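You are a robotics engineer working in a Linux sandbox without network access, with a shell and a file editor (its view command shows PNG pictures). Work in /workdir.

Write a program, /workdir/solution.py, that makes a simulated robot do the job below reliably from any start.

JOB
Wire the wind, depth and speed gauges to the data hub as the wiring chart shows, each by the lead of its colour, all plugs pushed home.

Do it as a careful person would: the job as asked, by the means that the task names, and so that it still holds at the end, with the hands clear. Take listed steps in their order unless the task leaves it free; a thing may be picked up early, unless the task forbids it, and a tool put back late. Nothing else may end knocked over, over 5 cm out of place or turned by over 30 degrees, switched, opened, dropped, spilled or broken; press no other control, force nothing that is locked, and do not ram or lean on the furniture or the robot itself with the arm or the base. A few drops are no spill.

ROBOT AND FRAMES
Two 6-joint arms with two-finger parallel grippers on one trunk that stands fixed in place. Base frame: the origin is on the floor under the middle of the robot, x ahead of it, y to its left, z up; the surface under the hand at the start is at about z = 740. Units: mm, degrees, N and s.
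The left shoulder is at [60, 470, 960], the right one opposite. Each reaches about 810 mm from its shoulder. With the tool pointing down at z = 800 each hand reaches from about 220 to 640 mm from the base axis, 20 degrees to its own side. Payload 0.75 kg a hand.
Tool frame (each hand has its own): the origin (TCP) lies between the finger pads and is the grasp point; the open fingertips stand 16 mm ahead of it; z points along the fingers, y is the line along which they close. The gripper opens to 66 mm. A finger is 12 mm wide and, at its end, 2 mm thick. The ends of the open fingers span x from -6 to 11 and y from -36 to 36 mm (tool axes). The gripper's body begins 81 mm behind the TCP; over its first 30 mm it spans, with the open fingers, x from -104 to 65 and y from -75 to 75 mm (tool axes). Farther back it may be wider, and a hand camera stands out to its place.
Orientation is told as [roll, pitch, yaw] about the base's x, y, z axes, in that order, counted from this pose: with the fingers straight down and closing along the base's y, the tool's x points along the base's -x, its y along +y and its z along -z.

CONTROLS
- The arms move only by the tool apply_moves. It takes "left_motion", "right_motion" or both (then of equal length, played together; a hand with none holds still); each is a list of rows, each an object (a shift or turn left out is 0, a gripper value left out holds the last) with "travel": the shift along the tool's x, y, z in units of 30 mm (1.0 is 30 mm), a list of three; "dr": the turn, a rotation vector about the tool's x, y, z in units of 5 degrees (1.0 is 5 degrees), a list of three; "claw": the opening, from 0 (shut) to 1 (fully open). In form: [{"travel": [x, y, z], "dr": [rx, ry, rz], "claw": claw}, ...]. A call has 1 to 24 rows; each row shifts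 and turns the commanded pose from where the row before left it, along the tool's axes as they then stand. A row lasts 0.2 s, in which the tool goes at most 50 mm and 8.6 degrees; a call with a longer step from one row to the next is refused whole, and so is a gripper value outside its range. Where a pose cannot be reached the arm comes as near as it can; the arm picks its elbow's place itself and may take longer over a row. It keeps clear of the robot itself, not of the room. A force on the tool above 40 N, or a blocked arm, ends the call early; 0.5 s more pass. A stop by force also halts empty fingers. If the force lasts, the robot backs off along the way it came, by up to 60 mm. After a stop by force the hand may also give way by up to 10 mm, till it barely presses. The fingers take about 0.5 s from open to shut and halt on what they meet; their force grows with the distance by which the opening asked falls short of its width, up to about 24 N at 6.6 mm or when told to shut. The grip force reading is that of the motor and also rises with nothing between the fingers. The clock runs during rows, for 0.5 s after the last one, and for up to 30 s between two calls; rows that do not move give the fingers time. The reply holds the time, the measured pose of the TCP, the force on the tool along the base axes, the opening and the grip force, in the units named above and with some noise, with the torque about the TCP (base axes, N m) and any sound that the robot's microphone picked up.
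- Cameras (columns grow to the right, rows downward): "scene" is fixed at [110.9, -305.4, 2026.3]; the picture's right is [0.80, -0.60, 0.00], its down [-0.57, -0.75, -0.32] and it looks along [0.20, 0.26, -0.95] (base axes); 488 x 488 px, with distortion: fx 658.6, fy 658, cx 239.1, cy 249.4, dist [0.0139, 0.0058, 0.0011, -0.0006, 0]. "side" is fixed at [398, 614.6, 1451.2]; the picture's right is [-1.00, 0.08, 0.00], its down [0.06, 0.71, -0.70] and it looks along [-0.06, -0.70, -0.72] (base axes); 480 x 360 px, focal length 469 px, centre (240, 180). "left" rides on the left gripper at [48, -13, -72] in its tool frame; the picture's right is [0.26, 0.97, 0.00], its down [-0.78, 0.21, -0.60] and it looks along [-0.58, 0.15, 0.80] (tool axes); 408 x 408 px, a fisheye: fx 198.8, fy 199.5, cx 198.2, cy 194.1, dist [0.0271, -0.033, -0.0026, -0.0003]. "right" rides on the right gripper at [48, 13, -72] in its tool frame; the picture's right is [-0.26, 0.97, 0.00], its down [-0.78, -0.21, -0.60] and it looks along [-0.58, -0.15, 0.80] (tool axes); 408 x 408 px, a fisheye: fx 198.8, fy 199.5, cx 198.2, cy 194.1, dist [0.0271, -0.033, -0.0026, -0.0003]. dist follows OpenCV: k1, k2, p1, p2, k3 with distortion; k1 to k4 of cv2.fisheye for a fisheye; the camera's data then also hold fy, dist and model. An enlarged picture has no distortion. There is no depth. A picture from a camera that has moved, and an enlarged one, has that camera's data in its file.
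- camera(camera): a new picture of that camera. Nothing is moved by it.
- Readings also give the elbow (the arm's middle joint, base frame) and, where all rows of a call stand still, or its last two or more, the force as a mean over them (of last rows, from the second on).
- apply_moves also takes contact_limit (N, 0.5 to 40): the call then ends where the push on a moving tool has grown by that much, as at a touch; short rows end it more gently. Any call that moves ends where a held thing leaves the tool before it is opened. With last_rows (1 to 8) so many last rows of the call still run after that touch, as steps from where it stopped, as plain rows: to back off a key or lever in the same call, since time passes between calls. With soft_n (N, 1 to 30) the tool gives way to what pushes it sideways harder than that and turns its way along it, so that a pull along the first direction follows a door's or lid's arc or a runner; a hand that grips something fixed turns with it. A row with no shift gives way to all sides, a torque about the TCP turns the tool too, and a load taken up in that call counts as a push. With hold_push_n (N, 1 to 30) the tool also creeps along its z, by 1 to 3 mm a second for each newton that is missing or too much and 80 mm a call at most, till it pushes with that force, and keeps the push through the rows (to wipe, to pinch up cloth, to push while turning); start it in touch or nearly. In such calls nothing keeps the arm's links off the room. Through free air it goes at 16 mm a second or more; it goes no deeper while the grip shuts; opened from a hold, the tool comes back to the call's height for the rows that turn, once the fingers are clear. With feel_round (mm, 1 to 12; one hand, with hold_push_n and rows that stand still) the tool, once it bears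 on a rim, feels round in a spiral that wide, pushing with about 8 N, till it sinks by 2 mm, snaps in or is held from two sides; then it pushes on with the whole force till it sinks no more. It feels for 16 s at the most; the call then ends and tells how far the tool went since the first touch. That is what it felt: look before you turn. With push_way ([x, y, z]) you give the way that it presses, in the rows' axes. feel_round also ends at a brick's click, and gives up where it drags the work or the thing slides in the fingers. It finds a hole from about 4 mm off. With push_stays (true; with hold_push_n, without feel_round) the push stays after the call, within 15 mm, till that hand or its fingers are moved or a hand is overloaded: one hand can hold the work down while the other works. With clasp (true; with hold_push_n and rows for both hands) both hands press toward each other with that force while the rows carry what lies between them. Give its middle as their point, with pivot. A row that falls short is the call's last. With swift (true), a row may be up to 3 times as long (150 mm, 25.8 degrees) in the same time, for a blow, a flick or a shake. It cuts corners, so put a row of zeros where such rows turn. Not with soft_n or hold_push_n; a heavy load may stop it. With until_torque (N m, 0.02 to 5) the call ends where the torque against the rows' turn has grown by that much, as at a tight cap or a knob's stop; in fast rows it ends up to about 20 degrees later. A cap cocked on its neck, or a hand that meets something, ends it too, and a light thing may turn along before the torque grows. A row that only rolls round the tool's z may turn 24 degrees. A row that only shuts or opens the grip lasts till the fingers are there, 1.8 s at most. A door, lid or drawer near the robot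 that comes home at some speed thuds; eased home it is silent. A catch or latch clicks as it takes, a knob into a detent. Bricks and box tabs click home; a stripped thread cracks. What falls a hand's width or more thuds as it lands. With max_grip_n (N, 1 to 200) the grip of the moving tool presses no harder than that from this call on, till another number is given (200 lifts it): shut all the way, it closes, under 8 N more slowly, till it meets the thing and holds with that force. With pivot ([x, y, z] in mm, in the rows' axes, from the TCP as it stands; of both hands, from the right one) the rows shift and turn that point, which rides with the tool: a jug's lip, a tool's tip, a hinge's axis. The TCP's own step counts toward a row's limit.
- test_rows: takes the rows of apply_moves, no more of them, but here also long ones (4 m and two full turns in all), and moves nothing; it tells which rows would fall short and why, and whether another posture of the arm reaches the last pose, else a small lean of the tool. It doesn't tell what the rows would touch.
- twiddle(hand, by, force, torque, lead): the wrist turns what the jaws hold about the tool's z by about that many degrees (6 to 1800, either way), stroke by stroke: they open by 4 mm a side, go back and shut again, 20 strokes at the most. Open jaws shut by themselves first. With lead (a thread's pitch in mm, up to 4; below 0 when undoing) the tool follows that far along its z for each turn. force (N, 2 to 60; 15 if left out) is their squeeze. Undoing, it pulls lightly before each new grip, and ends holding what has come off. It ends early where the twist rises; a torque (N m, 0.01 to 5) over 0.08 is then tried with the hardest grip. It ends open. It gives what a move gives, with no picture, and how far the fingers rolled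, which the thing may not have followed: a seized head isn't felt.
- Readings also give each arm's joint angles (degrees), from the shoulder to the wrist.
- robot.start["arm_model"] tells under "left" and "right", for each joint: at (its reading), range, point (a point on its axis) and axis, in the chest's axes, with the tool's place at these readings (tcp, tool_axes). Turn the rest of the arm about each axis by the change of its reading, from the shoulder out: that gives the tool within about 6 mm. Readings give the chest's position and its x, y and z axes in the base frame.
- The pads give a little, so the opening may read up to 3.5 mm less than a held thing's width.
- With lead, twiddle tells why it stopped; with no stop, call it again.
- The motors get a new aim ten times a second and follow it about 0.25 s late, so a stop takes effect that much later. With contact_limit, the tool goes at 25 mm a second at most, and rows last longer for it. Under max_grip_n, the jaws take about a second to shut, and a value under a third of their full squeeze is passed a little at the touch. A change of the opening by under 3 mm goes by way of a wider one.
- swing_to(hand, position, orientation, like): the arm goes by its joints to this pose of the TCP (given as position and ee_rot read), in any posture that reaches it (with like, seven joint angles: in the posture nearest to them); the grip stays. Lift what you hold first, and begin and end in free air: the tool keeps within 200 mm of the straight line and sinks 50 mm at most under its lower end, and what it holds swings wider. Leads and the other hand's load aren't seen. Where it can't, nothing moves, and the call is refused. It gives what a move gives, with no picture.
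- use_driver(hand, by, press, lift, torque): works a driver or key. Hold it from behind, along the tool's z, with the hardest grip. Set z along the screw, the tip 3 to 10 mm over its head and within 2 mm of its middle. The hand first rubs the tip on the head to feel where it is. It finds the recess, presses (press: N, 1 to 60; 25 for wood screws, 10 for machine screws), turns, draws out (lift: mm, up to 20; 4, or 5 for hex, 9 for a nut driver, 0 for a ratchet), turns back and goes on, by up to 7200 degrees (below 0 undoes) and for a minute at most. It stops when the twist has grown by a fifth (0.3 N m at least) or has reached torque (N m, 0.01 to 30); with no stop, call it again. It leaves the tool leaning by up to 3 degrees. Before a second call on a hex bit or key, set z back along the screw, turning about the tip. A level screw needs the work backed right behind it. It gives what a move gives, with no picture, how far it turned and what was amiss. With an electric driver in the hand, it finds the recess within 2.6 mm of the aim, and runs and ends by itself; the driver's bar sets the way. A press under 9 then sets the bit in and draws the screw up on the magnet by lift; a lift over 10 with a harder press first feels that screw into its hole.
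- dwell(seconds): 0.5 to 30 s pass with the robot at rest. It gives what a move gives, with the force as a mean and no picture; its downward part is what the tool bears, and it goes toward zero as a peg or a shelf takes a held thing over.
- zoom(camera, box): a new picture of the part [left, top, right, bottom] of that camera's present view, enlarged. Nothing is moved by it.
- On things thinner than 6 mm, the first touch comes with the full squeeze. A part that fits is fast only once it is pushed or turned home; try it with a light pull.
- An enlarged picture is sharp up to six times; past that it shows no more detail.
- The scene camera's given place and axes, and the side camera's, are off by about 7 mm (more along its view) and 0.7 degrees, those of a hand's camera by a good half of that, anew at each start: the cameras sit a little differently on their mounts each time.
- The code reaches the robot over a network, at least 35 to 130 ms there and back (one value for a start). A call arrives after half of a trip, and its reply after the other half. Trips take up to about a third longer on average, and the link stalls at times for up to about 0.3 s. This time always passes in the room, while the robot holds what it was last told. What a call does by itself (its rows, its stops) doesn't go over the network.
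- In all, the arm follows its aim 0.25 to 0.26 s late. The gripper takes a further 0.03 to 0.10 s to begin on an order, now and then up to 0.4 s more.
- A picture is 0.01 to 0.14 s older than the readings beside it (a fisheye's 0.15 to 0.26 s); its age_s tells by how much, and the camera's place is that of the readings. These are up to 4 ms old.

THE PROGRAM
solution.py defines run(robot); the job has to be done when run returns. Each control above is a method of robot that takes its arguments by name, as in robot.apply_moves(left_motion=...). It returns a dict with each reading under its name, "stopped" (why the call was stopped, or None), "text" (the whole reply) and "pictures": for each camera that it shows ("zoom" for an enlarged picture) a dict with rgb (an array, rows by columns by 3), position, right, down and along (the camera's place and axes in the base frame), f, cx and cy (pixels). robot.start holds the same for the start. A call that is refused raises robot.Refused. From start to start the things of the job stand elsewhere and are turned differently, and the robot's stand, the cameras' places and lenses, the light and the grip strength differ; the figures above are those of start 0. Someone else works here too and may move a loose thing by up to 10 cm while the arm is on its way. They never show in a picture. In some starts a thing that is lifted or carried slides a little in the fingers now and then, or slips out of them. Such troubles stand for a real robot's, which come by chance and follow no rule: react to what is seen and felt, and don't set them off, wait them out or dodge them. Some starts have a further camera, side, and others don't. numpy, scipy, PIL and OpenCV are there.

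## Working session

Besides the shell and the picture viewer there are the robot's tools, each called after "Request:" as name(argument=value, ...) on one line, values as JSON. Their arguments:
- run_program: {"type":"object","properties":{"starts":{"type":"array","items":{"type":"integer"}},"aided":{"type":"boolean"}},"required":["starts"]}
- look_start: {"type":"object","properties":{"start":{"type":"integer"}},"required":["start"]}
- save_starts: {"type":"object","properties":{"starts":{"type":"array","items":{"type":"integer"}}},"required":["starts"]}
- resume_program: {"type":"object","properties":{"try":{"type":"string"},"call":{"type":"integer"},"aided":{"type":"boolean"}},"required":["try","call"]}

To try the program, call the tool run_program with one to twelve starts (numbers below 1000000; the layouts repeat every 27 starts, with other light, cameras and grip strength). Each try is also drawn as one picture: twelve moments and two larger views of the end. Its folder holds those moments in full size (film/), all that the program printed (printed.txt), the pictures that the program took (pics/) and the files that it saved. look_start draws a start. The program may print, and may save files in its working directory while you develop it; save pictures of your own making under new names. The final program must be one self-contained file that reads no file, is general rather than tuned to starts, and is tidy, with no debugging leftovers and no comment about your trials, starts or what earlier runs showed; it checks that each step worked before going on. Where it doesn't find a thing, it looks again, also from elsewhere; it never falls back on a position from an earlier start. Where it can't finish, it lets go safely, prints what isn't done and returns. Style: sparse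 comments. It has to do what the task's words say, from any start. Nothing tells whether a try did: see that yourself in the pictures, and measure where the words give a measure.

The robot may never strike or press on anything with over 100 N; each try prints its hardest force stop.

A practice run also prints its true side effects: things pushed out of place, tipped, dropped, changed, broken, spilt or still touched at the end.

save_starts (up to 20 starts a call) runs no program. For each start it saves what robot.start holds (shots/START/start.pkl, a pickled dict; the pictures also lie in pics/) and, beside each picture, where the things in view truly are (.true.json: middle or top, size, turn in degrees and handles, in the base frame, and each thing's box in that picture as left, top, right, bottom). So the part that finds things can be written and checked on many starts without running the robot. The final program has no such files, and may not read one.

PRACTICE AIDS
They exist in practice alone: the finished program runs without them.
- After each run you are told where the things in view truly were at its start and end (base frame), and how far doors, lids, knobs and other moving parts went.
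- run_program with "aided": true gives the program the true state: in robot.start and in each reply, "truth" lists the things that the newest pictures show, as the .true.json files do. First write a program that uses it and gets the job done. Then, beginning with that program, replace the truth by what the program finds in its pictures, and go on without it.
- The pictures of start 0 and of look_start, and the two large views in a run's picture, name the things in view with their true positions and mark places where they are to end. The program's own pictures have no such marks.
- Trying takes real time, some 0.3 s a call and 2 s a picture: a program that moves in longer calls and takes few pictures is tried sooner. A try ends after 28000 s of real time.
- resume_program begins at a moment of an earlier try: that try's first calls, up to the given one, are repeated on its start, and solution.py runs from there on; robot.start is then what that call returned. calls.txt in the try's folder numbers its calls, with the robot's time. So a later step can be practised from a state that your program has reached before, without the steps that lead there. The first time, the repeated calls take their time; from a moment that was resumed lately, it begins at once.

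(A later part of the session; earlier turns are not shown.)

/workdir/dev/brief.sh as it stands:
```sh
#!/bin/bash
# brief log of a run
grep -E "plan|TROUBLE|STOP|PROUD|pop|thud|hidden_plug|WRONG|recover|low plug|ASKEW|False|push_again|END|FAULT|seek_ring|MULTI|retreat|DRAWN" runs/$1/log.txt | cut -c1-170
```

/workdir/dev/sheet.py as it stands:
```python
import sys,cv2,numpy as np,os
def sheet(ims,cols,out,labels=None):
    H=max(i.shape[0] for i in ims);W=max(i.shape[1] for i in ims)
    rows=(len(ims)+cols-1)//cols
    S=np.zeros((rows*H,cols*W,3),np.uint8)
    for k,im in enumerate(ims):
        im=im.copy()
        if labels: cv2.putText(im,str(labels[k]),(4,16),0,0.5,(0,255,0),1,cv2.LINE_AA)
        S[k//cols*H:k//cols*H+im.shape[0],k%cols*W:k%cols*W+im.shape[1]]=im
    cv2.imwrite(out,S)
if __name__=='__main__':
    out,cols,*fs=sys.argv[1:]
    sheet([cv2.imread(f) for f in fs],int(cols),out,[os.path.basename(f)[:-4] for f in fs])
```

Request:
run_program(starts=[1000,1001,1002,1003,1004,1005,1006,1007,1008,1009,1010,1011])

```text
start 1000: the program ran to its end; ended at 473 s after 278 calls; force stops 0; side effects: none; picture: runs/035_start1000/film.png
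truly, at the start (base frame, mm): yellow lead middle [342.0, 185.0, 743.0]; yellow plug middle [463.0, 201.0, 748.0], turned -106.0 degrees; yellow plug middle [437.0, 109.0, 748.0], turned -106.0 degrees; red lead middle [293.0, -47.0, 743.0]; red plug middle [388.0, 31.0, 748.0], turned -73.0 degrees; red plug middle [415.0, -61.0, 748.0], turned -73.0 degrees; blue lead middle [276.0, -209.0, 743.0]; blue plug middle [353.0, -112.0, 748.0], turned -61.0 degrees; blue plug middle [399.0, -197.0, 748.0], turned -61.0 degrees; new filter element middle [500.0, 328.0, 776.0], turned -90.0 degrees; scrap tray middle [320.0, 335.0, 752.0], turned -90.0 degrees; red t-shirt middle [365.0, -409.0, 767.0], its own corners (two of the hem, then the upper outer ends) [[393.0, -422.0, 746.0], [404.0, -399.0, 746.0], [354.0, -317.0, 745.0], [458.0, -485.0, 745.0]], the middle of its top edge [351.0, -453.0, 745.0], 25% lying open; washing basket middle [488.0, -398.0, 765.0], turned -90.0 degrees; wiring chart middle [728.0, 43.0, 873.0], turned -92.0 degrees; tee bolt middle [419.0, 557.0, 807.0], turned -140.0 degrees; clogged filter element middle [305.0, 535.0, 776.0], turned -90.0 degrees
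truly, at the end (base frame, mm): yellow lead middle [405.0, 11.0, 760.0]; yellow plug middle [508.0, 107.0, 781.0], turned -89.0 degrees; yellow plug middle [508.0, -85.0, 782.0], turned -90.0 degrees; red lead middle [403.0, -92.0, 760.0]; red plug middle [507.0, -2.0, 781.0], turned -91.0 degrees; red plug middle [508.0, -185.0, 782.0], turned -90.0 degrees; blue lead middle [399.0, 121.0, 761.0]; blue plug middle [508.0, 190.0, 782.0], turned -90.0 degrees; blue plug middle [508.0, 52.0, 782.0], turned -89.0 degrees; clogged filter element middle [305.0, 535.0, 776.0], turned -90.0 degrees; red t-shirt middle [365.0, -409.0, 767.0], its own corners (two of the hem, then the upper outer ends) [[393.0, -422.0, 746.0], [404.0, -399.0, 746.0], [354.0, -317.0, 745.0], [458.0, -485.0, 745.0]], the middle of its top edge [351.0, -453.0, 745.0], 25% lying open; scrap tray middle [320.0, 335.0, 752.0], turned -90.0 degrees; washing basket middle [488.0, -398.0, 765.0], turned -90.0 degrees; new filter element middle [500.0, 328.0, 776.0], turned -90.0 degrees; yellow t-shirt middle [593.0, -392.0, 778.0], its own corners (two of the hem, then the upper outer ends) [[610.0, -370.0, 745.0], [602.0, -421.0, 746.0], [630.0, -474.0, 745.0], [543.0, -344.0, 745.0]], the middle of its top edge [596.0, -421.0, 811.0], 18% lying open; leaflet middle [714.0, 490.0, 873.0], turned -90.0 degrees
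calls 278 troubles 0

start 1001: the program ran to its end; ended at 515 s after 297 calls; force stops 0; side effects: none; picture: runs/035_start1001/film.png
truly, at the start (base frame, mm): yellow lead middle [273.0, 159.0, 743.0]; yellow plug middle [395.0, 171.0, 748.0], turned -107.0 degrees; yellow plug middle [366.0, 80.0, 748.0], turned -107.0 degrees; red lead middle [301.0, 14.0, 743.0]; red plug middle [424.0, 18.0, 748.0], turned -111.0 degrees; red plug middle [389.0, -72.0, 748.0], turned -111.0 degrees; blue lead middle [365.0, -135.0, 743.0]; blue plug middle [479.0, -75.0, 748.0], turned -92.0 degrees; blue plug middle [476.0, -171.0, 748.0], turned -92.0 degrees; scrap tray middle [320.0, 335.0, 752.0], turned -90.0 degrees; new filter element middle [500.0, 328.0, 776.0], turned -90.0 degrees; wiring chart middle [722.0, -6.0, 873.0], turned -88.0 degrees; red t-shirt middle [365.0, -409.0, 767.0], its own corners (two of the hem, then the upper outer ends) [[393.0, -422.0, 746.0], [404.0, -399.0, 746.0], [354.0, -317.0, 745.0], [458.0, -485.0, 745.0]], the middle of its top edge [351.0, -453.0, 745.0], 25% lying open
truly, at the end (base frame, mm): yellow lead middle [405.0, 12.0, 760.0]; yellow plug middle [508.0, 107.0, 782.0], turned -90.0 degrees; yellow plug middle [508.0, -85.0, 782.0], turned -91.0 degrees; red lead middle [403.0, -96.0, 759.0]; red plug middle [508.0, -3.0, 781.0], turned -89.0 degrees; red plug middle [508.0, -185.0, 782.0], turned -90.0 degrees; blue lead middle [406.0, 122.0, 775.0]; blue plug middle [508.0, 52.0, 782.0], turned 119.0 degrees; blue plug middle [508.0, 190.0, 782.0], turned -90.0 degrees; tee bolt middle [419.0, 557.0, 807.0], turned -140.0 degrees; clogged filter element middle [305.0, 535.0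, 776.0], turned -90.0 degrees; red t-shirt middle [365.0, -409.0, 767.0], its own corners (two of the hem, then the upper outer ends) [[393.0, -422.0, 746.0], [404.0, -399.0, 746.0], [354.0, -317.0, 745.0], [458.0, -485.0, 745.0]], the middle of its top edge [351.0, -453.0, 745.0], 26% lying open; scrap tray middle [320.0, 335.0, 752.0], turned -90.0 degrees; washing basket middle [488.0, -398.0, 765.0], turned -90.0 degrees; new filter element middle [500.0, 328.0, 776.0], turned -90.0 degrees; filter lid middle [520.0, 662.0, 776.0], turned -90.0 degrees
calls 297 troubles 0

start 1002: the program ran to its end; ended at 441 s after 267 calls; force stops 0; side effects: none; picture: runs/035_start1002/film.png
truly, at the start (base frame, mm): yellow lead middle [311.0, 172.0, 743.0]; yellow plug middle [411.0, 244.0, 748.0], turned -77.0 degrees; yellow plug middle [432.0, 150.0, 748.0], turned -77.0 degrees; red lead middle [339.0, -46.0, 743.0]; red plug middle [442.0, 21.0, 748.0], turned -80.0 degrees; red plug middle [459.0, -73.0, 748.0], turned -80.0 degrees; blue lead middle [326.0, -227.0, 743.0]; blue plug middle [413.0, -144.0, 748.0], turned -66.0 degrees; blue plug middle [452.0, -232.0, 748.0], turned -66.0 degrees; scrap tray middle [320.0, 335.0, 752.0], turned -90.0 degrees; red t-shirt middle [365.0, -409.0, 767.0], its own corners (two of the hem, then the upper outer ends) [[393.0, -422.0, 746.0], [404.0, -399.0, 746.0], [354.0, -317.0, 745.0], [458.0, -485.0, 745.0]], the middle of its top edge [351.0, -453.0, 745.0], 25% lying open; new filter element middle [500.0, 328.0, 776.0], turned -90.0 degrees; washing basket middle [488.0, -398.0, 765.0], turned -90.0 degrees; yellow t-shirt middle [593.0, -392.0, 778.0], its own corners (two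 of the hem, then the upper outer ends) [[610.0, -370.0, 745.0], [602.0, -421.0, 746.0], [630.0, -474.0, 745.0], [543.0, -344.0, 745.0]], the middle of its top edge [596.0, -421.0, 811.0], 18% lying open
truly, at the end (base frame, mm): yellow lead middle [405.0, 13.0, 762.0]; yellow plug middle [508.0, 108.0, 783.0], turned -90.0 degrees; yellow plug middle [508.0, -85.0, 782.0], turned -90.0 degrees; red lead middle [403.0, -92.0, 759.0]; red plug middle [507.0, -2.0, 781.0], turned -91.0 degrees; red plug middle [508.0, -185.0, 781.0], turned -90.0 degrees; blue lead middle [400.0, 127.0, 761.0]; blue plug middle [508.0, 190.0, 782.0], turned -90.0 degrees; blue plug middle [508.0, 52.0, 782.0], turned -89.0 degrees; clogged filter element middle [305.0, 535.0, 776.0], turned -90.0 degrees; red t-shirt middle [365.0, -409.0, 767.0], its own corners (two of the hem, then the upper outer ends) [[393.0, -422.0, 746.0], [404.0, -399.0, 746.0], [354.0, -317.0, 745.0], [458.0, -485.0, 745.0]], the middle of its top edge [351.0, -453.0, 745.0], 25% lying open; scrap tray middle [320.0, 335.0, 752.0], turned -90.0 degrees; washing basket middle [488.0, -398.0, 765.0], turned -90.0 degrees; new filter element middle [500.0, 328.0, 776.0], turned -90.0 degrees; yellow t-shirt middle [593.0, -392.0, 778.0], its own corners (two of the hem, then the upper outer ends) [[610.0, -370.0, 745.0], [602.0, -421.0, 746.0], [630.0, -474.0, 745.0], [543.0, -344.0, 745.0]], the middle of its top edge [596.0, -421.0, 811.0], 18% lying open; leaflet middle [714.0, 490.0, 873.0], turned -90.0 degrees
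calls 267 troubles 0

start 1003: the program ran to its end; ended at 593 s after 352 calls; force stops 0; side effects: none; picture: runs/035_start1003/film.png
truly, at the start (base frame, mm): yellow lead middle [322.0, 268.0, 743.0]; yellow plug middle [446.0, 279.0, 748.0], turned -109.0 degrees; yellow plug middle [415.0, 188.0, 748.0], turned -109.0 degrees; red lead middle [320.0, 107.0, 743.0]; red plug middle [438.0, 142.0, 748.0], turned -96.0 degrees; red plug middle [427.0, 47.0, 748.0], turned -96.0 degrees; blue lead middle [277.0, -89.0, 743.0]; blue plug middle [388.0, -36.0, 748.0], turned -88.0 degrees; blue plug middle [392.0, -132.0, 748.0], turned -88.0 degrees; scrap tray middle [320.0, 385.0, 752.0], turned -90.0 degrees; new filter element middle [500.0, 378.0, 776.0], turned -90.0 degrees; red t-shirt middle [365.0, -359.0, 767.0], its own corners (two of the hem, then the upper outer ends) [[393.0, -372.0, 746.0], [404.0, -349.0, 746.0], [354.0, -267.0, 745.0], [458.0, -435.0, 745.0]], the middle of its top edge [351.0, -403.0, 745.0], 25% lying open; washing basket middle [488.0, -348.0, 765.0], turned -90.0 degrees; yellow t-shirt middle [593.0, -342.0, 778.0], its own corners (two of the hem, then the upper outer ends) [[610.0, -320.0, 745.0], [602.0, -371.0, 746.0], [630.0, -424.0, 745.0], [543.0, -294.0, 745.0]], the middle of its top edge [596.0, -371.0, 811.0], 18% lying open; tee bolt middle [419.0, 607.0, 807.0], turned -140.0 degrees; wiring chart middle [721.0, 57.0, 873.0], turned -89.0 degrees
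truly, at the end (base frame, mm): yellow lead middle [406.0, 58.0, 759.0]; yellow plug middle [508.0, 158.0, 782.0], turned -90.0 degrees; yellow plug middle [507.0, -35.0, 781.0], turned -90.0 degrees; red lead middle [403.0, -44.0, 761.0]; red plug middle [508.0, 47.0, 782.0], turned -89.0 degrees; red plug middle [507.0, -135.0, 782.0], turned -90.0 degrees; blue lead middle [400.0, 171.0, 760.0]; blue plug middle [508.0, 240.0, 782.0], turned -90.0 degrees; blue plug middle [508.0, 102.0, 782.0], turned -89.0 degrees; red t-shirt middle [365.0, -359.0, 767.0], its own corners (two of the hem, then the upper outer ends) [[393.0, -372.0, 746.0], [404.0, -349.0, 746.0], [354.0, -267.0, 745.0], [458.0, -435.0, 745.0]], the middle of its top edge [351.0, -403.0, 745.0], 25% lying open; scrap tray middle [320.0, 385.0, 752.0], turned -90.0 degrees; new filter element middle [500.0, 378.0, 776.0], turned -90.0 degrees; washing basket middle [488.0, -348.0, 765.0], turned -90.0 degrees; yellow t-shirt middle [593.0, -342.0, 778.0], its own corners (two of the hem, then the upper outer ends) [[610.0, -320.0, 745.0], [602.0, -371.0, 746.0], [630.0, -424.0, 745.0], [543.0, -294.0, 745.0]], the middle of its top edge [596.0, -371.0, 811.0], 18% lying open; leaflet middle [714.0, 540.0, 873.0], turned -90.0 degrees
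calls 352 troubles 1

start 1004: the program ran to its end; ended at 478 s after 292 calls; force stops 0; side effects: none; picture: runs/035_start1004/film.png
truly, at the start (base frame, mm): yellow lead middle [311.0, 181.0, 743.0]; yellow plug middle [430.0, 210.0, 748.0], turned -99.0 degrees; yellow plug middle [414.0, 115.0, 748.0], turned -99.0 degrees; red lead middle [349.0, -86.0, 743.0]; red plug middle [418.0, 15.0, 748.0], turned -58.0 degrees; red plug middle [470.0, -66.0, 748.0], turned -58.0 degrees; blue lead middle [282.0, -164.0, 744.0]; blue plug middle [380.0, -87.0, 748.0], turned -71.0 degrees; blue plug middle [402.0, -179.0, 748.0], turned -76.0 degrees; scrap tray middle [320.0, 335.0, 752.0], turned -90.0 degrees; new filter element middle [500.0, 328.0, 776.0], turned -90.0 degrees; red t-shirt middle [365.0, -409.0, 767.0], its own corners (two of the hem, then the upper outer ends) [[393.0, -422.0, 746.0], [404.0, -399.0, 746.0], [354.0, -317.0, 745.0], [458.0, -485.0, 745.0]], the middle of its top edge [351.0, -453.0, 745.0], 25% lying open; washing basket middle [488.0, -398.0, 765.0], turned -90.0 degrees; yellow t-shirt middle [593.0, -392.0, 778.0], its own corners (two of the hem, then the upper outer ends) [[610.0, -370.0, 745.0], [602.0, -421.0, 746.0], [630.0, -474.0, 745.0], [543.0, -344.0, 745.0]], the middle of its top edge [596.0, -421.0, 811.0], 18% lying open
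truly, at the end (base frame, mm): yellow lead middle [405.0, 13.0, 761.0]; yellow plug middle [508.0, 107.0, 782.0], turned -90.0 degrees; yellow plug middle [508.0, -85.0, 782.0], turned -90.0 degrees; red lead middle [403.0, -93.0, 761.0]; red plug middle [507.0, -2.0, 782.0], turned -90.0 degrees; red plug middle [508.0, -185.0, 782.0], turned -90.0 degrees; blue lead middle [399.0, 123.0, 761.0]; blue plug middle [508.0, 190.0, 782.0], turned -90.0 degrees; blue plug middle [508.0, 52.0, 782.0], turned -90.0 degrees; tee bolt middle [419.0, 557.0, 807.0], turned -140.0 degrees; clogged filter element middle [305.0, 535.0, 776.0], turned -90.0 degrees; red t-shirt middle [365.0, -409.0, 767.0], its own corners (two of the hem, then the upper outer ends) [[393.0, -422.0, 746.0], [404.0, -399.0, 746.0], [354.0, -317.0, 745.0], [458.0, -485.0, 745.0]], the middle of its top edge [351.0, -453.0, 745.0], 25% lying open; scrap tray middle [320.0, 335.0, 752.0], turned -90.0 degrees; new filter element middle [500.0, 328.0, 776.0], turned -90.0 degrees; washing basket middle [488.0, -398.0, 765.0], turned -90.0 degrees; yellow t-shirt middle [593.0, -392.0, 778.0], its own corners (two of the hem, then the upper outer ends) [[610.0, -370.0, 745.0], [602.0, -421.0, 746.0], [630.0, -474.0, 745.0], [543.0, -344.0, 745.0]], the middle of its top edge [596.0, -421.0, 811.0], 18% lying open
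calls 292 troubles 0

start 1005: the program ran to its end; ended at 533 s after 312 calls; force stops 0; side effects: none; picture: runs/035_start1005/film.png
truly, at the start (base frame, mm): yellow lead middle [347.0, 316.0, 759.0]; yellow plug middle [466.0, 299.0, 748.0], turned -121.0 degrees; yellow plug middle [415.0, 217.0, 748.0], turned -121.0 degrees; red lead middle [307.0, 154.0, 743.0]; red plug middle [426.0, 125.0, 748.0], turned -127.0 degrees; red plug middle [369.0, 48.0, 748.0], turned -127.0 degrees; blue lead middle [338.0, -130.0, 743.0]; blue plug middle [438.0, -59.0, 748.0], turned -78.0 degrees; blue plug middle [459.0, -153.0, 748.0], turned -78.0 degrees; scrap tray middle [320.0, 385.0, 752.0], turned -90.0 degrees; new filter element middle [500.0, 378.0, 776.0], turned -90.0 degrees; tee bolt middle [419.0, 608.0, 807.0], turned -140.0 degrees; red t-shirt middle [365.0, -359.0, 767.0], its own corners (two of the hem, then the upper outer ends) [[393.0, -372.0, 746.0], [404.0, -349.0, 746.0], [354.0, -267.0, 745.0], [458.0, -434.0, 745.0]], the middle of its top edge [351.0, -402.0, 745.0], 25% lying open; clogged filter element middle [305.0, 585.0, 776.0], turned -90.0 degrees
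truly, at the end (base frame, mm): yellow lead middle [404.0, 63.0, 762.0]; yellow plug middle [508.0, 157.0, 781.0], turned -89.0 degrees; yellow plug middle [507.0, -35.0, 781.0], turned -90.0 degrees; red lead middle [404.0, -43.0, 760.0]; red plug middle [508.0, 47.0, 782.0], turned -89.0 degrees; red plug middle [508.0, -135.0, 782.0], turned -90.0 degrees; blue lead middle [399.0, 170.0, 761.0]; blue plug middle [508.0, 240.0, 781.0], turned -89.0 degrees; blue plug middle [508.0, 102.0, 782.0], turned -89.0 degrees; clogged filter element middle [305.0, 585.0, 776.0], turned -90.0 degrees; red t-shirt middle [365.0, -359.0, 767.0], its own corners (two of the hem, then the upper outer ends) [[393.0, -372.0, 746.0], [404.0, -349.0, 746.0], [354.0, -267.0, 745.0], [458.0, -434.0, 745.0]], the middle of its top edge [351.0, -402.0, 745.0], 25% lying open; scrap tray middle [320.0, 385.0, 752.0], turned -90.0 degrees; new filter element middle [500.0, 378.0, 776.0], turned -90.0 degrees; washing basket middle [488.0, -348.0, 765.0], turned -90.0 degrees; yellow t-shirt middle [593.0, -341.0, 778.0], its own corners (two of the hem, then the upper outer ends) [[610.0, -319.0, 745.0], [602.0, -371.0, 746.0], [630.0, -424.0, 745.0], [543.0, -294.0, 745.0]], the middle of its top edge [596.0, -371.0, 811.0], 18% lying open; leaflet middle [713.0, 540.0, 873.0], turned -90.0 degrees
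calls 312 troubles 0

start 1006: the program ran to its end; ended at 463 s after 280 calls; force stops 0; side effects: none; picture: runs/035_start1006/film.png
truly, at the start (base frame, mm): yellow lead middle [321.0, 225.0, 743.0]; yellow plug middle [444.0, 257.0, 748.0], turned -103.0 degrees; yellow plug middle [422.0, 163.0, 748.0], turned -103.0 degrees; red lead middle [304.0, -17.0, 743.0]; red plug middle [397.0, 64.0, 748.0], turned -72.0 degrees; red plug middle [426.0, -27.0, 748.0], turned -72.0 degrees; blue lead middle [279.0, -137.0, 743.0]; blue plug middle [387.0, -77.0, 748.0], turned -84.0 degrees; blue plug middle [397.0, -173.0, 748.0], turned -84.0 degrees; scrap tray middle [320.0, 335.0, 752.0], turned -90.0 degrees; new filter element middle [500.0, 328.0, 776.0], turned -90.0 degrees; red t-shirt middle [365.0, -409.0, 767.0], its own corners (two of the hem, then the upper outer ends) [[393.0, -422.0, 746.0], [404.0, -399.0, 746.0], [354.0, -317.0, 745.0], [458.0, -485.0, 745.0]], the middle of its top edge [351.0, -453.0, 745.0], 25% lying open
truly, at the end (base frame, mm): yellow lead middle [404.0, 6.0, 760.0]; yellow plug middle [507.0, 107.0, 781.0], turned -90.0 degrees; yellow plug middle [508.0, -85.0, 782.0], turned -90.0 degrees; red lead middle [403.0, -94.0, 760.0]; red plug middle [507.0, -3.0, 782.0], turned -90.0 degrees; red plug middle [508.0, -185.0, 781.0], turned -91.0 degrees; blue lead middle [399.0, 122.0, 761.0]; blue plug middle [507.0, 190.0, 782.0], turned -90.0 degrees; blue plug middle [508.0, 52.0, 782.0], turned -90.0 degrees; tee bolt middle [419.0, 557.0, 807.0], turned -140.0 degrees; clogged filter element middle [305.0, 535.0, 776.0], turned -90.0 degrees; red t-shirt middle [365.0, -409.0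, 767.0], its own corners (two of the hem, then the upper outer ends) [[393.0, -422.0, 746.0], [404.0, -399.0, 746.0], [354.0, -317.0, 745.0], [458.0, -485.0, 745.0]], the middle of its top edge [351.0, -453.0, 745.0], 25% lying open; scrap tray middle [320.0, 335.0, 752.0], turned -90.0 degrees; new filter element middle [500.0, 328.0, 776.0], turned -90.0 degrees; washing basket middle [488.0, -398.0, 765.0], turned -90.0 degrees; filter lid middle [520.0, 662.0, 776.0], turned -90.0 degrees
calls 280 troubles 0

start 1007: the program ran to its end; ended at 473 s after 279 calls; force stops 0; side effects: none; picture: runs/035_start1007/film.png
truly, at the start (base frame, mm): yellow lead middle [347.0, 100.0, 743.0]; yellow plug middle [460.0, 148.0, 748.0], turned -90.0 degrees; yellow plug middle [460.0, 52.0, 748.0], turned -90.0 degrees; red lead middle [294.0, 60.0, 744.0]; red plug middle [411.0, 97.0, 748.0], turned -96.0 degrees; red plug middle [402.0, 1.0, 748.0], turned -95.0 degrees; blue lead middle [269.0, -269.0, 743.0]; blue plug middle [348.0, -174.0, 748.0], turned -63.0 degrees; blue plug middle [392.0, -259.0, 748.0], turned -63.0 degrees; scrap tray middle [320.0, 285.0, 752.0], turned -90.0 degrees; new filter element middle [500.0, 278.0, 776.0], turned -90.0 degrees; red t-shirt middle [365.0, -459.0, 767.0], its own corners (two of the hem, then the upper outer ends) [[393.0, -472.0, 746.0], [404.0, -449.0, 746.0], [354.0, -367.0, 745.0], [458.0, -535.0, 745.0]], the middle of its top edge [351.0, -503.0, 745.0], 25% lying open; clogged filter element middle [305.0, 485.0, 776.0], turned -90.0 degrees; tee bolt middle [419.0, 507.0, 807.0], turned -140.0 degrees
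truly, at the end (base frame, mm): yellow lead middle [405.0, -39.0, 761.0]; yellow plug middle [508.0, 57.0, 782.0], turned -89.0 degrees; yellow plug middle [508.0, -135.0, 783.0], turned -91.0 degrees; red lead middle [403.0, -143.0, 760.0]; red plug middle [508.0, -53.0, 782.0], turned -90.0 degrees; red plug middle [508.0, -235.0, 782.0], turned -90.0 degrees; blue lead middle [399.0, 69.0, 761.0]; blue plug middle [508.0, 140.0, 782.0], turned -89.0 degrees; blue plug middle [508.0, 2.0, 781.0], turned -90.0 degrees; tee bolt middle [419.0, 507.0, 807.0], turned -140.0 degrees; clogged filter element middle [305.0, 485.0, 776.0], turned -90.0 degrees; red t-shirt middle [365.0, -459.0, 767.0], its own corners (two of the hem, then the upper outer ends) [[393.0, -472.0, 746.0], [404.0, -449.0, 746.0], [354.0, -367.0, 745.0], [458.0, -535.0, 745.0]], the middle of its top edge [351.0, -503.0, 745.0], 25% lying open; washing basket middle [488.0, -448.0, 765.0], turned -90.0 degrees; scrap tray middle [320.0, 285.0, 752.0], turned -90.0 degrees; filter lid middle [520.0, 612.0, 776.0], turned -90.0 degrees; new filter element middle [500.0, 278.0, 776.0], turned -90.0 degrees
calls 279 troubles 0

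start 1008: the program ran to its end; ended at 499 s after 318 calls; force stops 0; side effects: none; picture: runs/035_start1008/film.png
truly, at the start (base frame, mm): yellow lead middle [279.0, 244.0, 743.0]; yellow plug middle [402.0, 241.0, 748.0], turned -115.0 degrees; yellow plug middle [361.0, 153.0, 748.0], turned -115.0 degrees; red lead middle [320.0, -40.0, 743.0]; red plug middle [386.0, 64.0, 748.0], turned -55.0 degrees; red plug middle [441.0, -15.0, 748.0], turned -55.0 degrees; blue lead middle [310.0, -170.0, 743.0]; blue plug middle [392.0, -80.0, 748.0], turned -65.0 degrees; blue plug middle [434.0, -166.0, 748.0], turned -64.0 degrees; scrap tray middle [320.0, 385.0, 752.0], turned -90.0 degrees; red t-shirt middle [365.0, -359.0, 767.0], its own corners (two of the hem, then the upper outer ends) [[393.0, -372.0, 746.0], [404.0, -349.0, 746.0], [354.0, -267.0, 745.0], [458.0, -435.0, 745.0]], the middle of its top edge [351.0, -403.0, 745.0], 26% lying open; new filter element middle [500.0, 378.0, 776.0], turned -90.0 degrees; washing basket middle [488.0, -348.0, 765.0], turned -90.0 degrees; yellow t-shirt middle [593.0, -342.0, 778.0], its own corners (two of the hem, then the upper outer ends) [[610.0, -320.0, 745.0], [602.0, -371.0, 746.0], [630.0, -424.0, 745.0], [543.0, -294.0, 745.0]], the middle of its top edge [596.0, -371.0, 811.0], 18% lying open
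truly, at the end (base frame, mm): yellow lead middle [404.0, 63.0, 759.0]; yellow plug middle [508.0, 157.0, 782.0], turned -89.0 degrees; yellow plug middle [507.0, -35.0, 781.0], turned -90.0 degrees; red lead middle [403.0, -45.0, 761.0]; red plug middle [507.0, 47.0, 782.0], turned -89.0 degrees; red plug middle [507.0, -135.0, 783.0], turned -90.0 degrees; blue lead middle [400.0, 171.0, 761.0]; blue plug middle [508.0, 240.0, 782.0], turned -90.0 degrees; blue plug middle [508.0, 102.0, 782.0], turned -90.0 degrees; tee bolt middle [419.0, 607.0, 807.0], turned -140.0 degrees; clogged filter element middle [305.0, 585.0, 776.0], turned -90.0 degrees; scrap tray middle [320.0, 385.0, 752.0], turned -90.0 degrees; red t-shirt middle [365.0, -359.0, 767.0], its own corners (two of the hem, then the upper outer ends) [[393.0, -372.0, 746.0], [404.0, -349.0, 746.0], [354.0, -267.0, 745.0], [458.0, -435.0, 745.0]], the middle of its top edge [351.0, -403.0, 745.0], 26% lying open; new filter element middle [500.0, 378.0, 776.0], turned -90.0 degrees; washing basket middle [488.0, -348.0, 765.0], turned -90.0 degrees; yellow t-shirt middle [593.0, -342.0, 778.0], its own corners (two of the hem, then the upper outer ends) [[610.0, -320.0, 745.0], [602.0, -371.0, 746.0], [630.0, -424.0, 745.0], [543.0, -294.0, 745.0]], the middle of its top edge [596.0, -371.0, 811.0], 18% lying open
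calls 318 troubles 0

start 1009: the program ran to its end; ended at 573 s after 361 calls; force stops 0; side effects: none; picture: runs/035_start1009/film.png
truly, at the start (base frame, mm): yellow lead middle [285.0, 47.0, 745.0]; yellow plug middle [377.0, 128.0, 748.0], turned -71.0 degrees; yellow plug middle [408.0, 39.0, 748.0], turned -73.0 degrees; red lead middle [295.0, -44.0, 743.0]; red plug middle [413.0, -17.0, 748.0], turned -99.0 degrees; red plug middle [399.0, -111.0, 748.0], turned -101.0 degrees; blue lead middle [300.0, -227.0, 743.0]; blue plug middle [402.0, -159.0, 748.0], turned -79.0 degrees; blue plug middle [420.0, -253.0, 748.0], turned -79.0 degrees; scrap tray middle [320.0, 285.0, 752.0], turned -90.0 degrees; new filter element middle [500.0, 278.0, 776.0], turned -90.0 degrees; red t-shirt middle [365.0, -459.0, 767.0], its own corners (two of the hem, then the upper outer ends) [[393.0, -472.0, 746.0], [404.0, -449.0, 746.0], [354.0, -367.0, 745.0], [458.0, -535.0, 745.0]], the middle of its top edge [351.0, -503.0, 745.0], 25% lying open; clogged filter element middle [305.0, 485.0, 776.0], turned -90.0 degrees; tee bolt middle [419.0, 507.0, 807.0], turned -140.0 degrees; washing basket middle [488.0, -448.0, 765.0], turned -90.0 degrees; wiring chart middle [716.0, -45.0, 873.0], turned -90.0 degrees
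truly, at the end (base frame, mm): yellow lead middle [405.0, -39.0, 761.0]; yellow plug middle [508.0, 58.0, 782.0], turned -90.0 degrees; yellow plug middle [508.0, -135.0, 782.0], turned -90.0 degrees; red lead middle [404.0, -144.0, 761.0]; red plug middle [508.0, -53.0, 782.0], turned -90.0 degrees; red plug middle [508.0, -235.0, 782.0], turned -90.0 degrees; blue lead middle [400.0, 71.0, 761.0]; blue plug middle [508.0, 140.0, 782.0], turned -90.0 degrees; blue plug middle [508.0, 3.0, 782.0], turned -90.0 degrees; tee bolt middle [419.0, 507.0, 807.0], turned -140.0 degrees; clogged filter element middle [305.0, 485.0, 776.0], turned -90.0 degrees; red t-shirt middle [365.0, -459.0, 767.0], its own corners (two of the hem, then the upper outer ends) [[393.0, -472.0, 746.0], [404.0, -449.0, 746.0], [354.0, -367.0, 745.0], [458.0, -535.0, 745.0]], the middle of its top edge [351.0, -503.0, 745.0], 25% lying open; washing basket middle [488.0, -448.0, 765.0], turned -90.0 degrees; scrap tray middle [320.0, 285.0, 752.0], turned -90.0 degrees; new filter element middle [500.0, 278.0, 776.0], turned -90.0 degrees; filter lid middle [520.0, 612.0, 776.0], turned -90.0 degrees
calls 361 troubles 0

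start 1010: the program ran to its end; ended at 808 s after 510 calls; force stops 0; side effects: none; picture: runs/035_start1010/film.png
truly, at the start (base frame, mm): yellow lead middle [329.0, 75.0, 744.0]; yellow plug middle [449.0, 102.0, 748.0], turned -104.0 degrees; yellow plug middle [430.0, 6.0, 748.0], turned -95.0 degrees; red lead middle [292.0, -23.0, 743.0]; red plug middle [388.0, 58.0, 748.0], turned -73.0 degrees; red plug middle [411.0, -36.0, 748.0], turned -75.0 degrees; blue lead middle [253.0, -178.0, 743.0]; blue plug middle [342.0, -93.0, 748.0], turned -69.0 degrees; blue plug middle [376.0, -183.0, 748.0], turned -69.0 degrees; scrap tray middle [320.0, 335.0, 752.0], turned -90.0 degrees; new filter element middle [500.0, 328.0, 776.0], turned -90.0 degrees; red t-shirt middle [365.0, -409.0, 767.0], its own corners (two of the hem, then the upper outer ends) [[393.0, -422.0, 746.0], [404.0, -399.0, 746.0], [354.0, -317.0, 745.0], [458.0, -485.0, 745.0]], the middle of its top edge [351.0, -453.0, 745.0], 25% lying open; washing basket middle [488.0, -398.0, 765.0], turned -90.0 degrees; yellow t-shirt middle [593.0, -392.0, 778.0], its own corners (two of the hem, then the upper outer ends) [[610.0, -370.0, 745.0], [602.0, -421.0, 746.0], [630.0, -474.0, 745.0], [543.0, -344.0, 745.0]], the middle of its top edge [596.0, -421.0, 811.0], 18% lying open
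truly, at the end (base frame, mm): yellow lead middle [413.0, 4.0, 759.0]; yellow plug middle [507.0, 107.0, 781.0], turned -90.0 degrees; yellow plug middle [508.0, -85.0, 782.0], turned -90.0 degrees; red lead middle [420.0, -67.0, 766.0]; red plug middle [508.0, -3.0, 782.0], turned -90.0 degrees; red plug middle [508.0, -185.0, 782.0], turned -90.0 degrees; blue lead middle [430.0, 68.0, 767.0]; blue plug middle [507.0, 189.0, 782.0], turned -87.0 degrees; blue plug middle [508.0, 52.0, 782.0], turned -90.0 degrees; tee bolt middle [419.0, 557.0, 807.0], turned -140.0 degrees; clogged filter element middle [305.0, 535.0, 776.0], turned -90.0 degrees; red t-shirt middle [365.0, -409.0, 767.0], its own corners (two of the hem, then the upper outer ends) [[393.0, -422.0, 746.0], [404.0, -399.0, 746.0], [354.0, -317.0, 745.0], [458.0, -485.0, 745.0]], the middle of its top edge [351.0, -453.0, 745.0], 25% lying open; scrap tray middle [320.0, 335.0, 752.0], turned -90.0 degrees; washing basket middle [488.0, -398.0, 765.0], turned -90.0 degrees; new filter element middle [500.0, 328.0, 776.0], turned -90.0 degrees; filter lid middle [520.0, 662.0, 776.0], turned -90.0 degrees
calls 510 troubles 1

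start 1011: the program ran to its end; ended at 501 s after 300 calls; force stops 0; side effects: none; picture: runs/035_start1011/film.png
truly, at the start (base frame, mm): yellow lead middle [296.0, 199.0, 743.0]; yellow plug middle [419.0, 193.0, 748.0], turned -116.0 degrees; yellow plug middle [377.0, 106.0, 748.0], turned -116.0 degrees; red lead middle [309.0, 52.0, 743.0]; red plug middle [432.0, 49.0, 748.0], turned -108.0 degrees; red plug middle [403.0, -7.0, 748.0], turned -98.0 degrees; blue lead middle [307.0, -69.0, 743.0]; blue plug middle [428.0, -101.0, 748.0], turned -123.0 degrees; blue plug middle [367.0, -174.0, 748.0], turned -128.0 degrees; red t-shirt middle [365.0, -409.0, 767.0], its own corners (two of the hem, then the upper outer ends) [[393.0, -422.0, 746.0], [404.0, -399.0, 746.0], [354.0, -317.0, 745.0], [458.0, -484.0, 745.0]], the middle of its top edge [351.0, -452.0, 745.0], 25% lying open; washing basket middle [488.0, -398.0, 765.0], turned -90.0 degrees; scrap tray middle [320.0, 335.0, 752.0], turned -90.0 degrees; yellow t-shirt middle [593.0, -391.0, 778.0], its own corners (two of the hem, then the upper outer ends) [[610.0, -369.0, 745.0], [602.0, -421.0, 746.0], [630.0, -474.0, 745.0], [543.0, -344.0, 745.0]], the middle of its top edge [596.0, -421.0, 811.0], 18% lying open; new filter element middle [500.0, 328.0, 776.0], turned -90.0 degrees
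truly, at the end (base frame, mm): yellow lead middle [405.0, 11.0, 760.0]; yellow plug middle [508.0, 108.0, 782.0], turned -91.0 degrees; yellow plug middle [508.0, -85.0, 782.0], turned -90.0 degrees; red lead middle [403.0, -93.0, 760.0]; red plug middle [508.0, -2.0, 782.0], turned -91.0 degrees; red plug middle [508.0, -184.0, 782.0], turned -91.0 degrees; blue lead middle [399.0, 120.0, 760.0]; blue plug middle [508.0, 190.0, 781.0], turned -89.0 degrees; blue plug middle [508.0, 52.0, 782.0], turned -89.0 degrees; clogged filter element middle [305.0, 535.0, 776.0], turned -90.0 degrees; red t-shirt middle [365.0, -409.0, 767.0], its own corners (two of the hem, then the upper outer ends) [[393.0, -422.0, 746.0], [404.0, -399.0, 746.0], [354.0, -317.0, 745.0], [458.0, -484.0, 745.0]], the middle of its top edge [351.0, -452.0, 745.0], 25% lying open; scrap tray middle [320.0, 335.0, 752.0], turned -90.0 degrees; new filter element middle [500.0, 328.0, 776.0], turned -90.0 degrees; washing basket middle [488.0, -398.0, 765.0], turned -90.0 degrees; filter lid middle [520.0, 662.0, 776.0], turned -90.0 degrees; yellow t-shirt middle [593.0, -391.0, 778.0], its own corners (two of the hem, then the upper outer ends) [[610.0, -369.0, 745.0], [602.0, -421.0, 746.0], [630.0, -474.0, 745.0], [543.0, -344.0, 745.0]], the middle of its top edge [596.0, -421.0, 811.0], 18% lying open
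calls 300 troubles 0
```

```bash
cd /workdir; for s in 1001 1003 1010; do echo == $s; bash dev/brief.sh 035_start$s; done; grep -l DRAWN runs/035*/log.txt; cd runs/035_start1001; python3 ../../dev/sheet.py ../../tmp/s.png 3 dbg/top*.png
```

```text
== 1001
[ 38   52] plan blue (-46,-128 h-1) -> 137.5: right pitch 15 ASIDE RELAY to (-230,-145 h89)
[ 57   95] plan blue (-52,-225 h22) -> 0.0: right pitch 15 ASIDE RELAY to (-70,-265 h14)
[ 74  130] plan red (-142,-118 h-16) -> -237.5: right pitch 25 roll 0
[100  177] plan red (-100,-39 h29) -> -55.0: left pitch 25 roll -10
[133  235] plan yellow (-159,28 h-16) -> -137.5: left pitch 15 RELAY to (-190,-70 h-61)
[150  268] plan yellow (-186,-60 h-53) -> -137.5: right pitch 25 roll 0
[179  319] plan yellow (-124,111 h59) -> 55.0: left pitch 25 roll 0
[211  373] plan blue (-70,-269 h14) -> 0.0: right pitch 15 RELAY to (-220,65 h74)
[230  410] plan blue (-215,64 h67) -> 137.5: left pitch 25 roll 0
[256  453] plan blue (-181,-44 h-98) -> 0.0: left pitch 25 cost 20 open 22 roll 0
[297  515] END
== 1003
[ 38   49] plan blue (-136,-140 h0) -> 137.5: left pitch 15 ASIDE RELAY to (-240,-85 h60)
[ 56   86] plan blue (-134,-235 h8) -> 0.0: right pitch 15 ASIDE RELAY to (-190,-265 h0)
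[ 73  119] plan red (-98,-56 h-7) -> -237.5: left pitch 25 RELAY to (-70,-160 h-30)
[ 91  154] plan red (-85,39 h8) -> -55.0: left pitch 25 roll 0
[126  213] plan red (-71,-159 h-7) -> -237.5: right pitch 25 roll 0
[154  260] plan yellow (-110,86 h-15) -> -137.5: left pitch 15 RELAY to (-110,-160 h-45)
[163  278]    STOP stopped in row 6 (left hand): the held thing left the tool; the commanded pose is now the measured one
[163  278] pick TROUBLE the left hand was stopped: stopped in row 6 (left hand): the held thing left the tool; the commanded pose is now the measured one
[166  281] recover 
[169  285] plan yellow (-109,89 h-15) -> -137.5: left pitch 15 RELAY to (-70,-10 h-15)
[186  315] plan yellow (-66,-11 h-22) -> -137.5: left pitch 25 roll -20
[198  337] sight ring 0.69 tip [-39.2   4.2  -4.2] apex [-19.9  -0.4  -6.8] pitch 24.9 shift [-8.   7.4 -3. ] tilt [ 1.8 -2.5 -4.1] MULTI first 0.69 n 15
[206  352] push_home False [ 7.4 -0.7 -4.6]
[228  385] plan yellow (-91,124 h60) -> 55.0: left pitch 25 roll 0
[257  433] plan blue (-192,-266 h0) -> 0.0: right pitch 15 RELAY to (-80,-100 h0)
[275  467] plan blue (-235,-49 h60) -> 137.5: left pitch 25 roll 0
[301  509] plan blue (-112,-109 h-45) -> 0.0: left pitch 15 CABLE61 cost 37 open 16 RELAY to (-108,36 h-92)
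[317  538] plan blue (-91,-20 h-52) -> 0.0: left pitch 16 roll 0
[352  592] END
== 1010
[ 38   50] plan red (-115,-89 h15) -> -237.5: right pitch 15 ASIDE RELAY to (-70,-190 h-15)
[ 78  112] plan red (-136,6 h22) -> -55.0: left pitch 15 ASIDE RELAY to (-90,200 h60)
[117  172] plan blue (-156,-40 h37) -> 137.5: right pitch 15 ASIDE CABLE41 cost 35 open 16 RELAY to (-253,-109 h35)
[156  234] plan red (-111,85 h37) -> -55.0: left pitch 15 ASIDE RELAY to (-110,200 h60)
[195  292] plan blue (-196,-28 h45) -> 137.5: right pitch 15 ASIDE CABLE41 cost 35 open 16 RELAY to (-269,-99 h44)
[234  353] plan yellow (-98,-38 h-15) -> -137.5: left pitch 25 RELAY to (-80,-130 h-45)
[275  414] plan yellow (-83,-124 h-38) -> -137.5: right pitch 25 roll 0
[301  460] plan yellow (-69,55 h15) -> 55.0: left pitch 25 roll 0
[328  506] plan blue (-146,-236 h-8) -> 0.0: right pitch 15 RELAY to (-70,-55 h-0)
[346  541] plan blue (-236,-42 h67) -> 137.5: left pitch 25 roll 0
[373  586] plan blue (-41,-44 h7) -> 0.0: left pitch 25 roll 0
[401  633] plan red (-143,-86 h-83) -> -237.5: left pitch 15 cost 20 open 22 RELAY to (-160,-115 h-75)
[421  666] plan red (-151,-98 h-90) -> -237.5: right pitch 16 roll 0
[452  714] plan red (-73,76 h30) -> -55.0: right pitch 0 CABLE191 cost 53 open 16 RELAY to (-90,-261 h87)
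[460  729] pick TROUBLE the fingers closed to 0.7 mm
[463  734] recover 
[467  740] plan red (-76,79 h37) -> -55.0: left pitch 25 cost 2 open 27 roll -10
[493  781] enter False [0. 0.] [-0.5 -4.6  0.2]
[510  808] END
```

View /workdir/tmp/s.png

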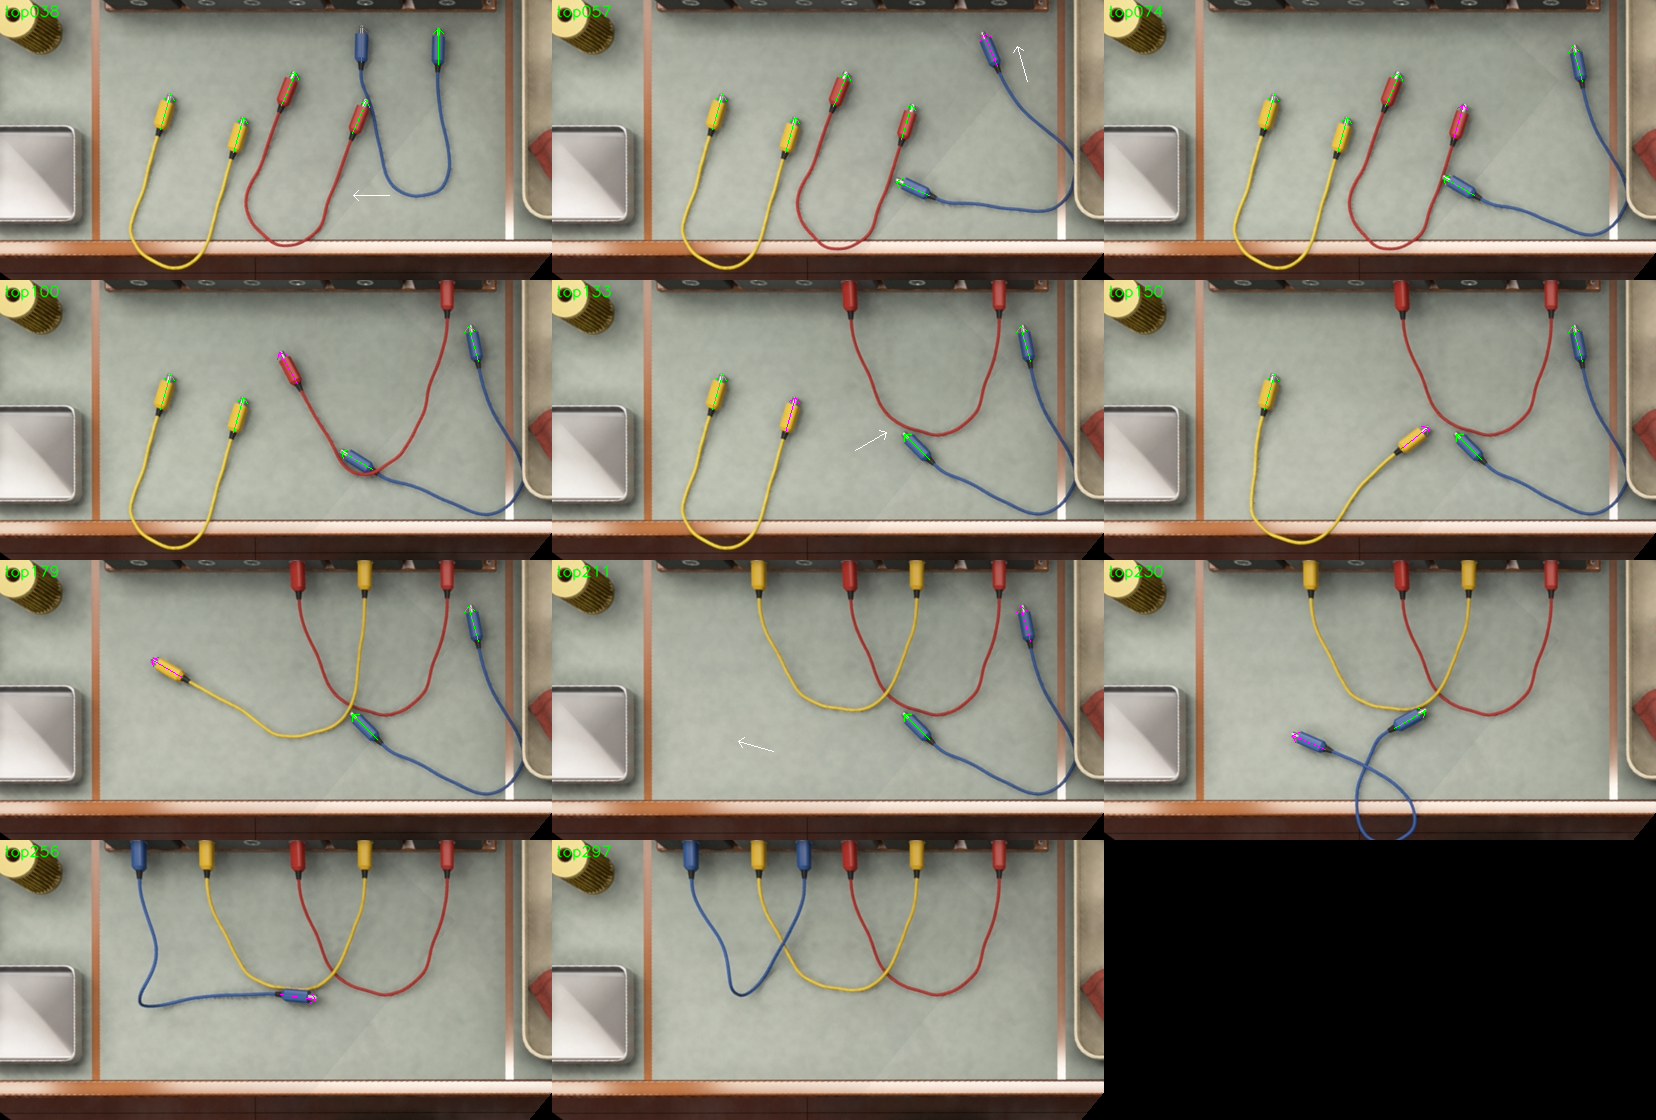

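```bash
cd /workdir && grep -c "heard: snap" runs/035*/log.txt | tr '\n' ' '; grep -h "heard" runs/035*/log.txt | sed 's/.*SOUND//' | sort | uniq -c; cd runs/035_start1010; python3 ../../dev/sheet.py ../../tmp/s.png 3 dbg/top*.png
```

```text
runs/035_start1000/log.txt:6 runs/035_start1001/log.txt:6 runs/035_start1002/log.txt:6 runs/035_start1003/log.txt:6 runs/035_start1004/log.txt:6 runs/035_start1005/log.txt:6 runs/035_start1006/log.txt:6 runs/035_start1007/log.txt:6 runs/035_start1008/log.txt:6 runs/035_start1009/log.txt:6 runs/035_start1010/log.txt:6 runs/035_start1011/log.txt:6      72  heard: snap
```

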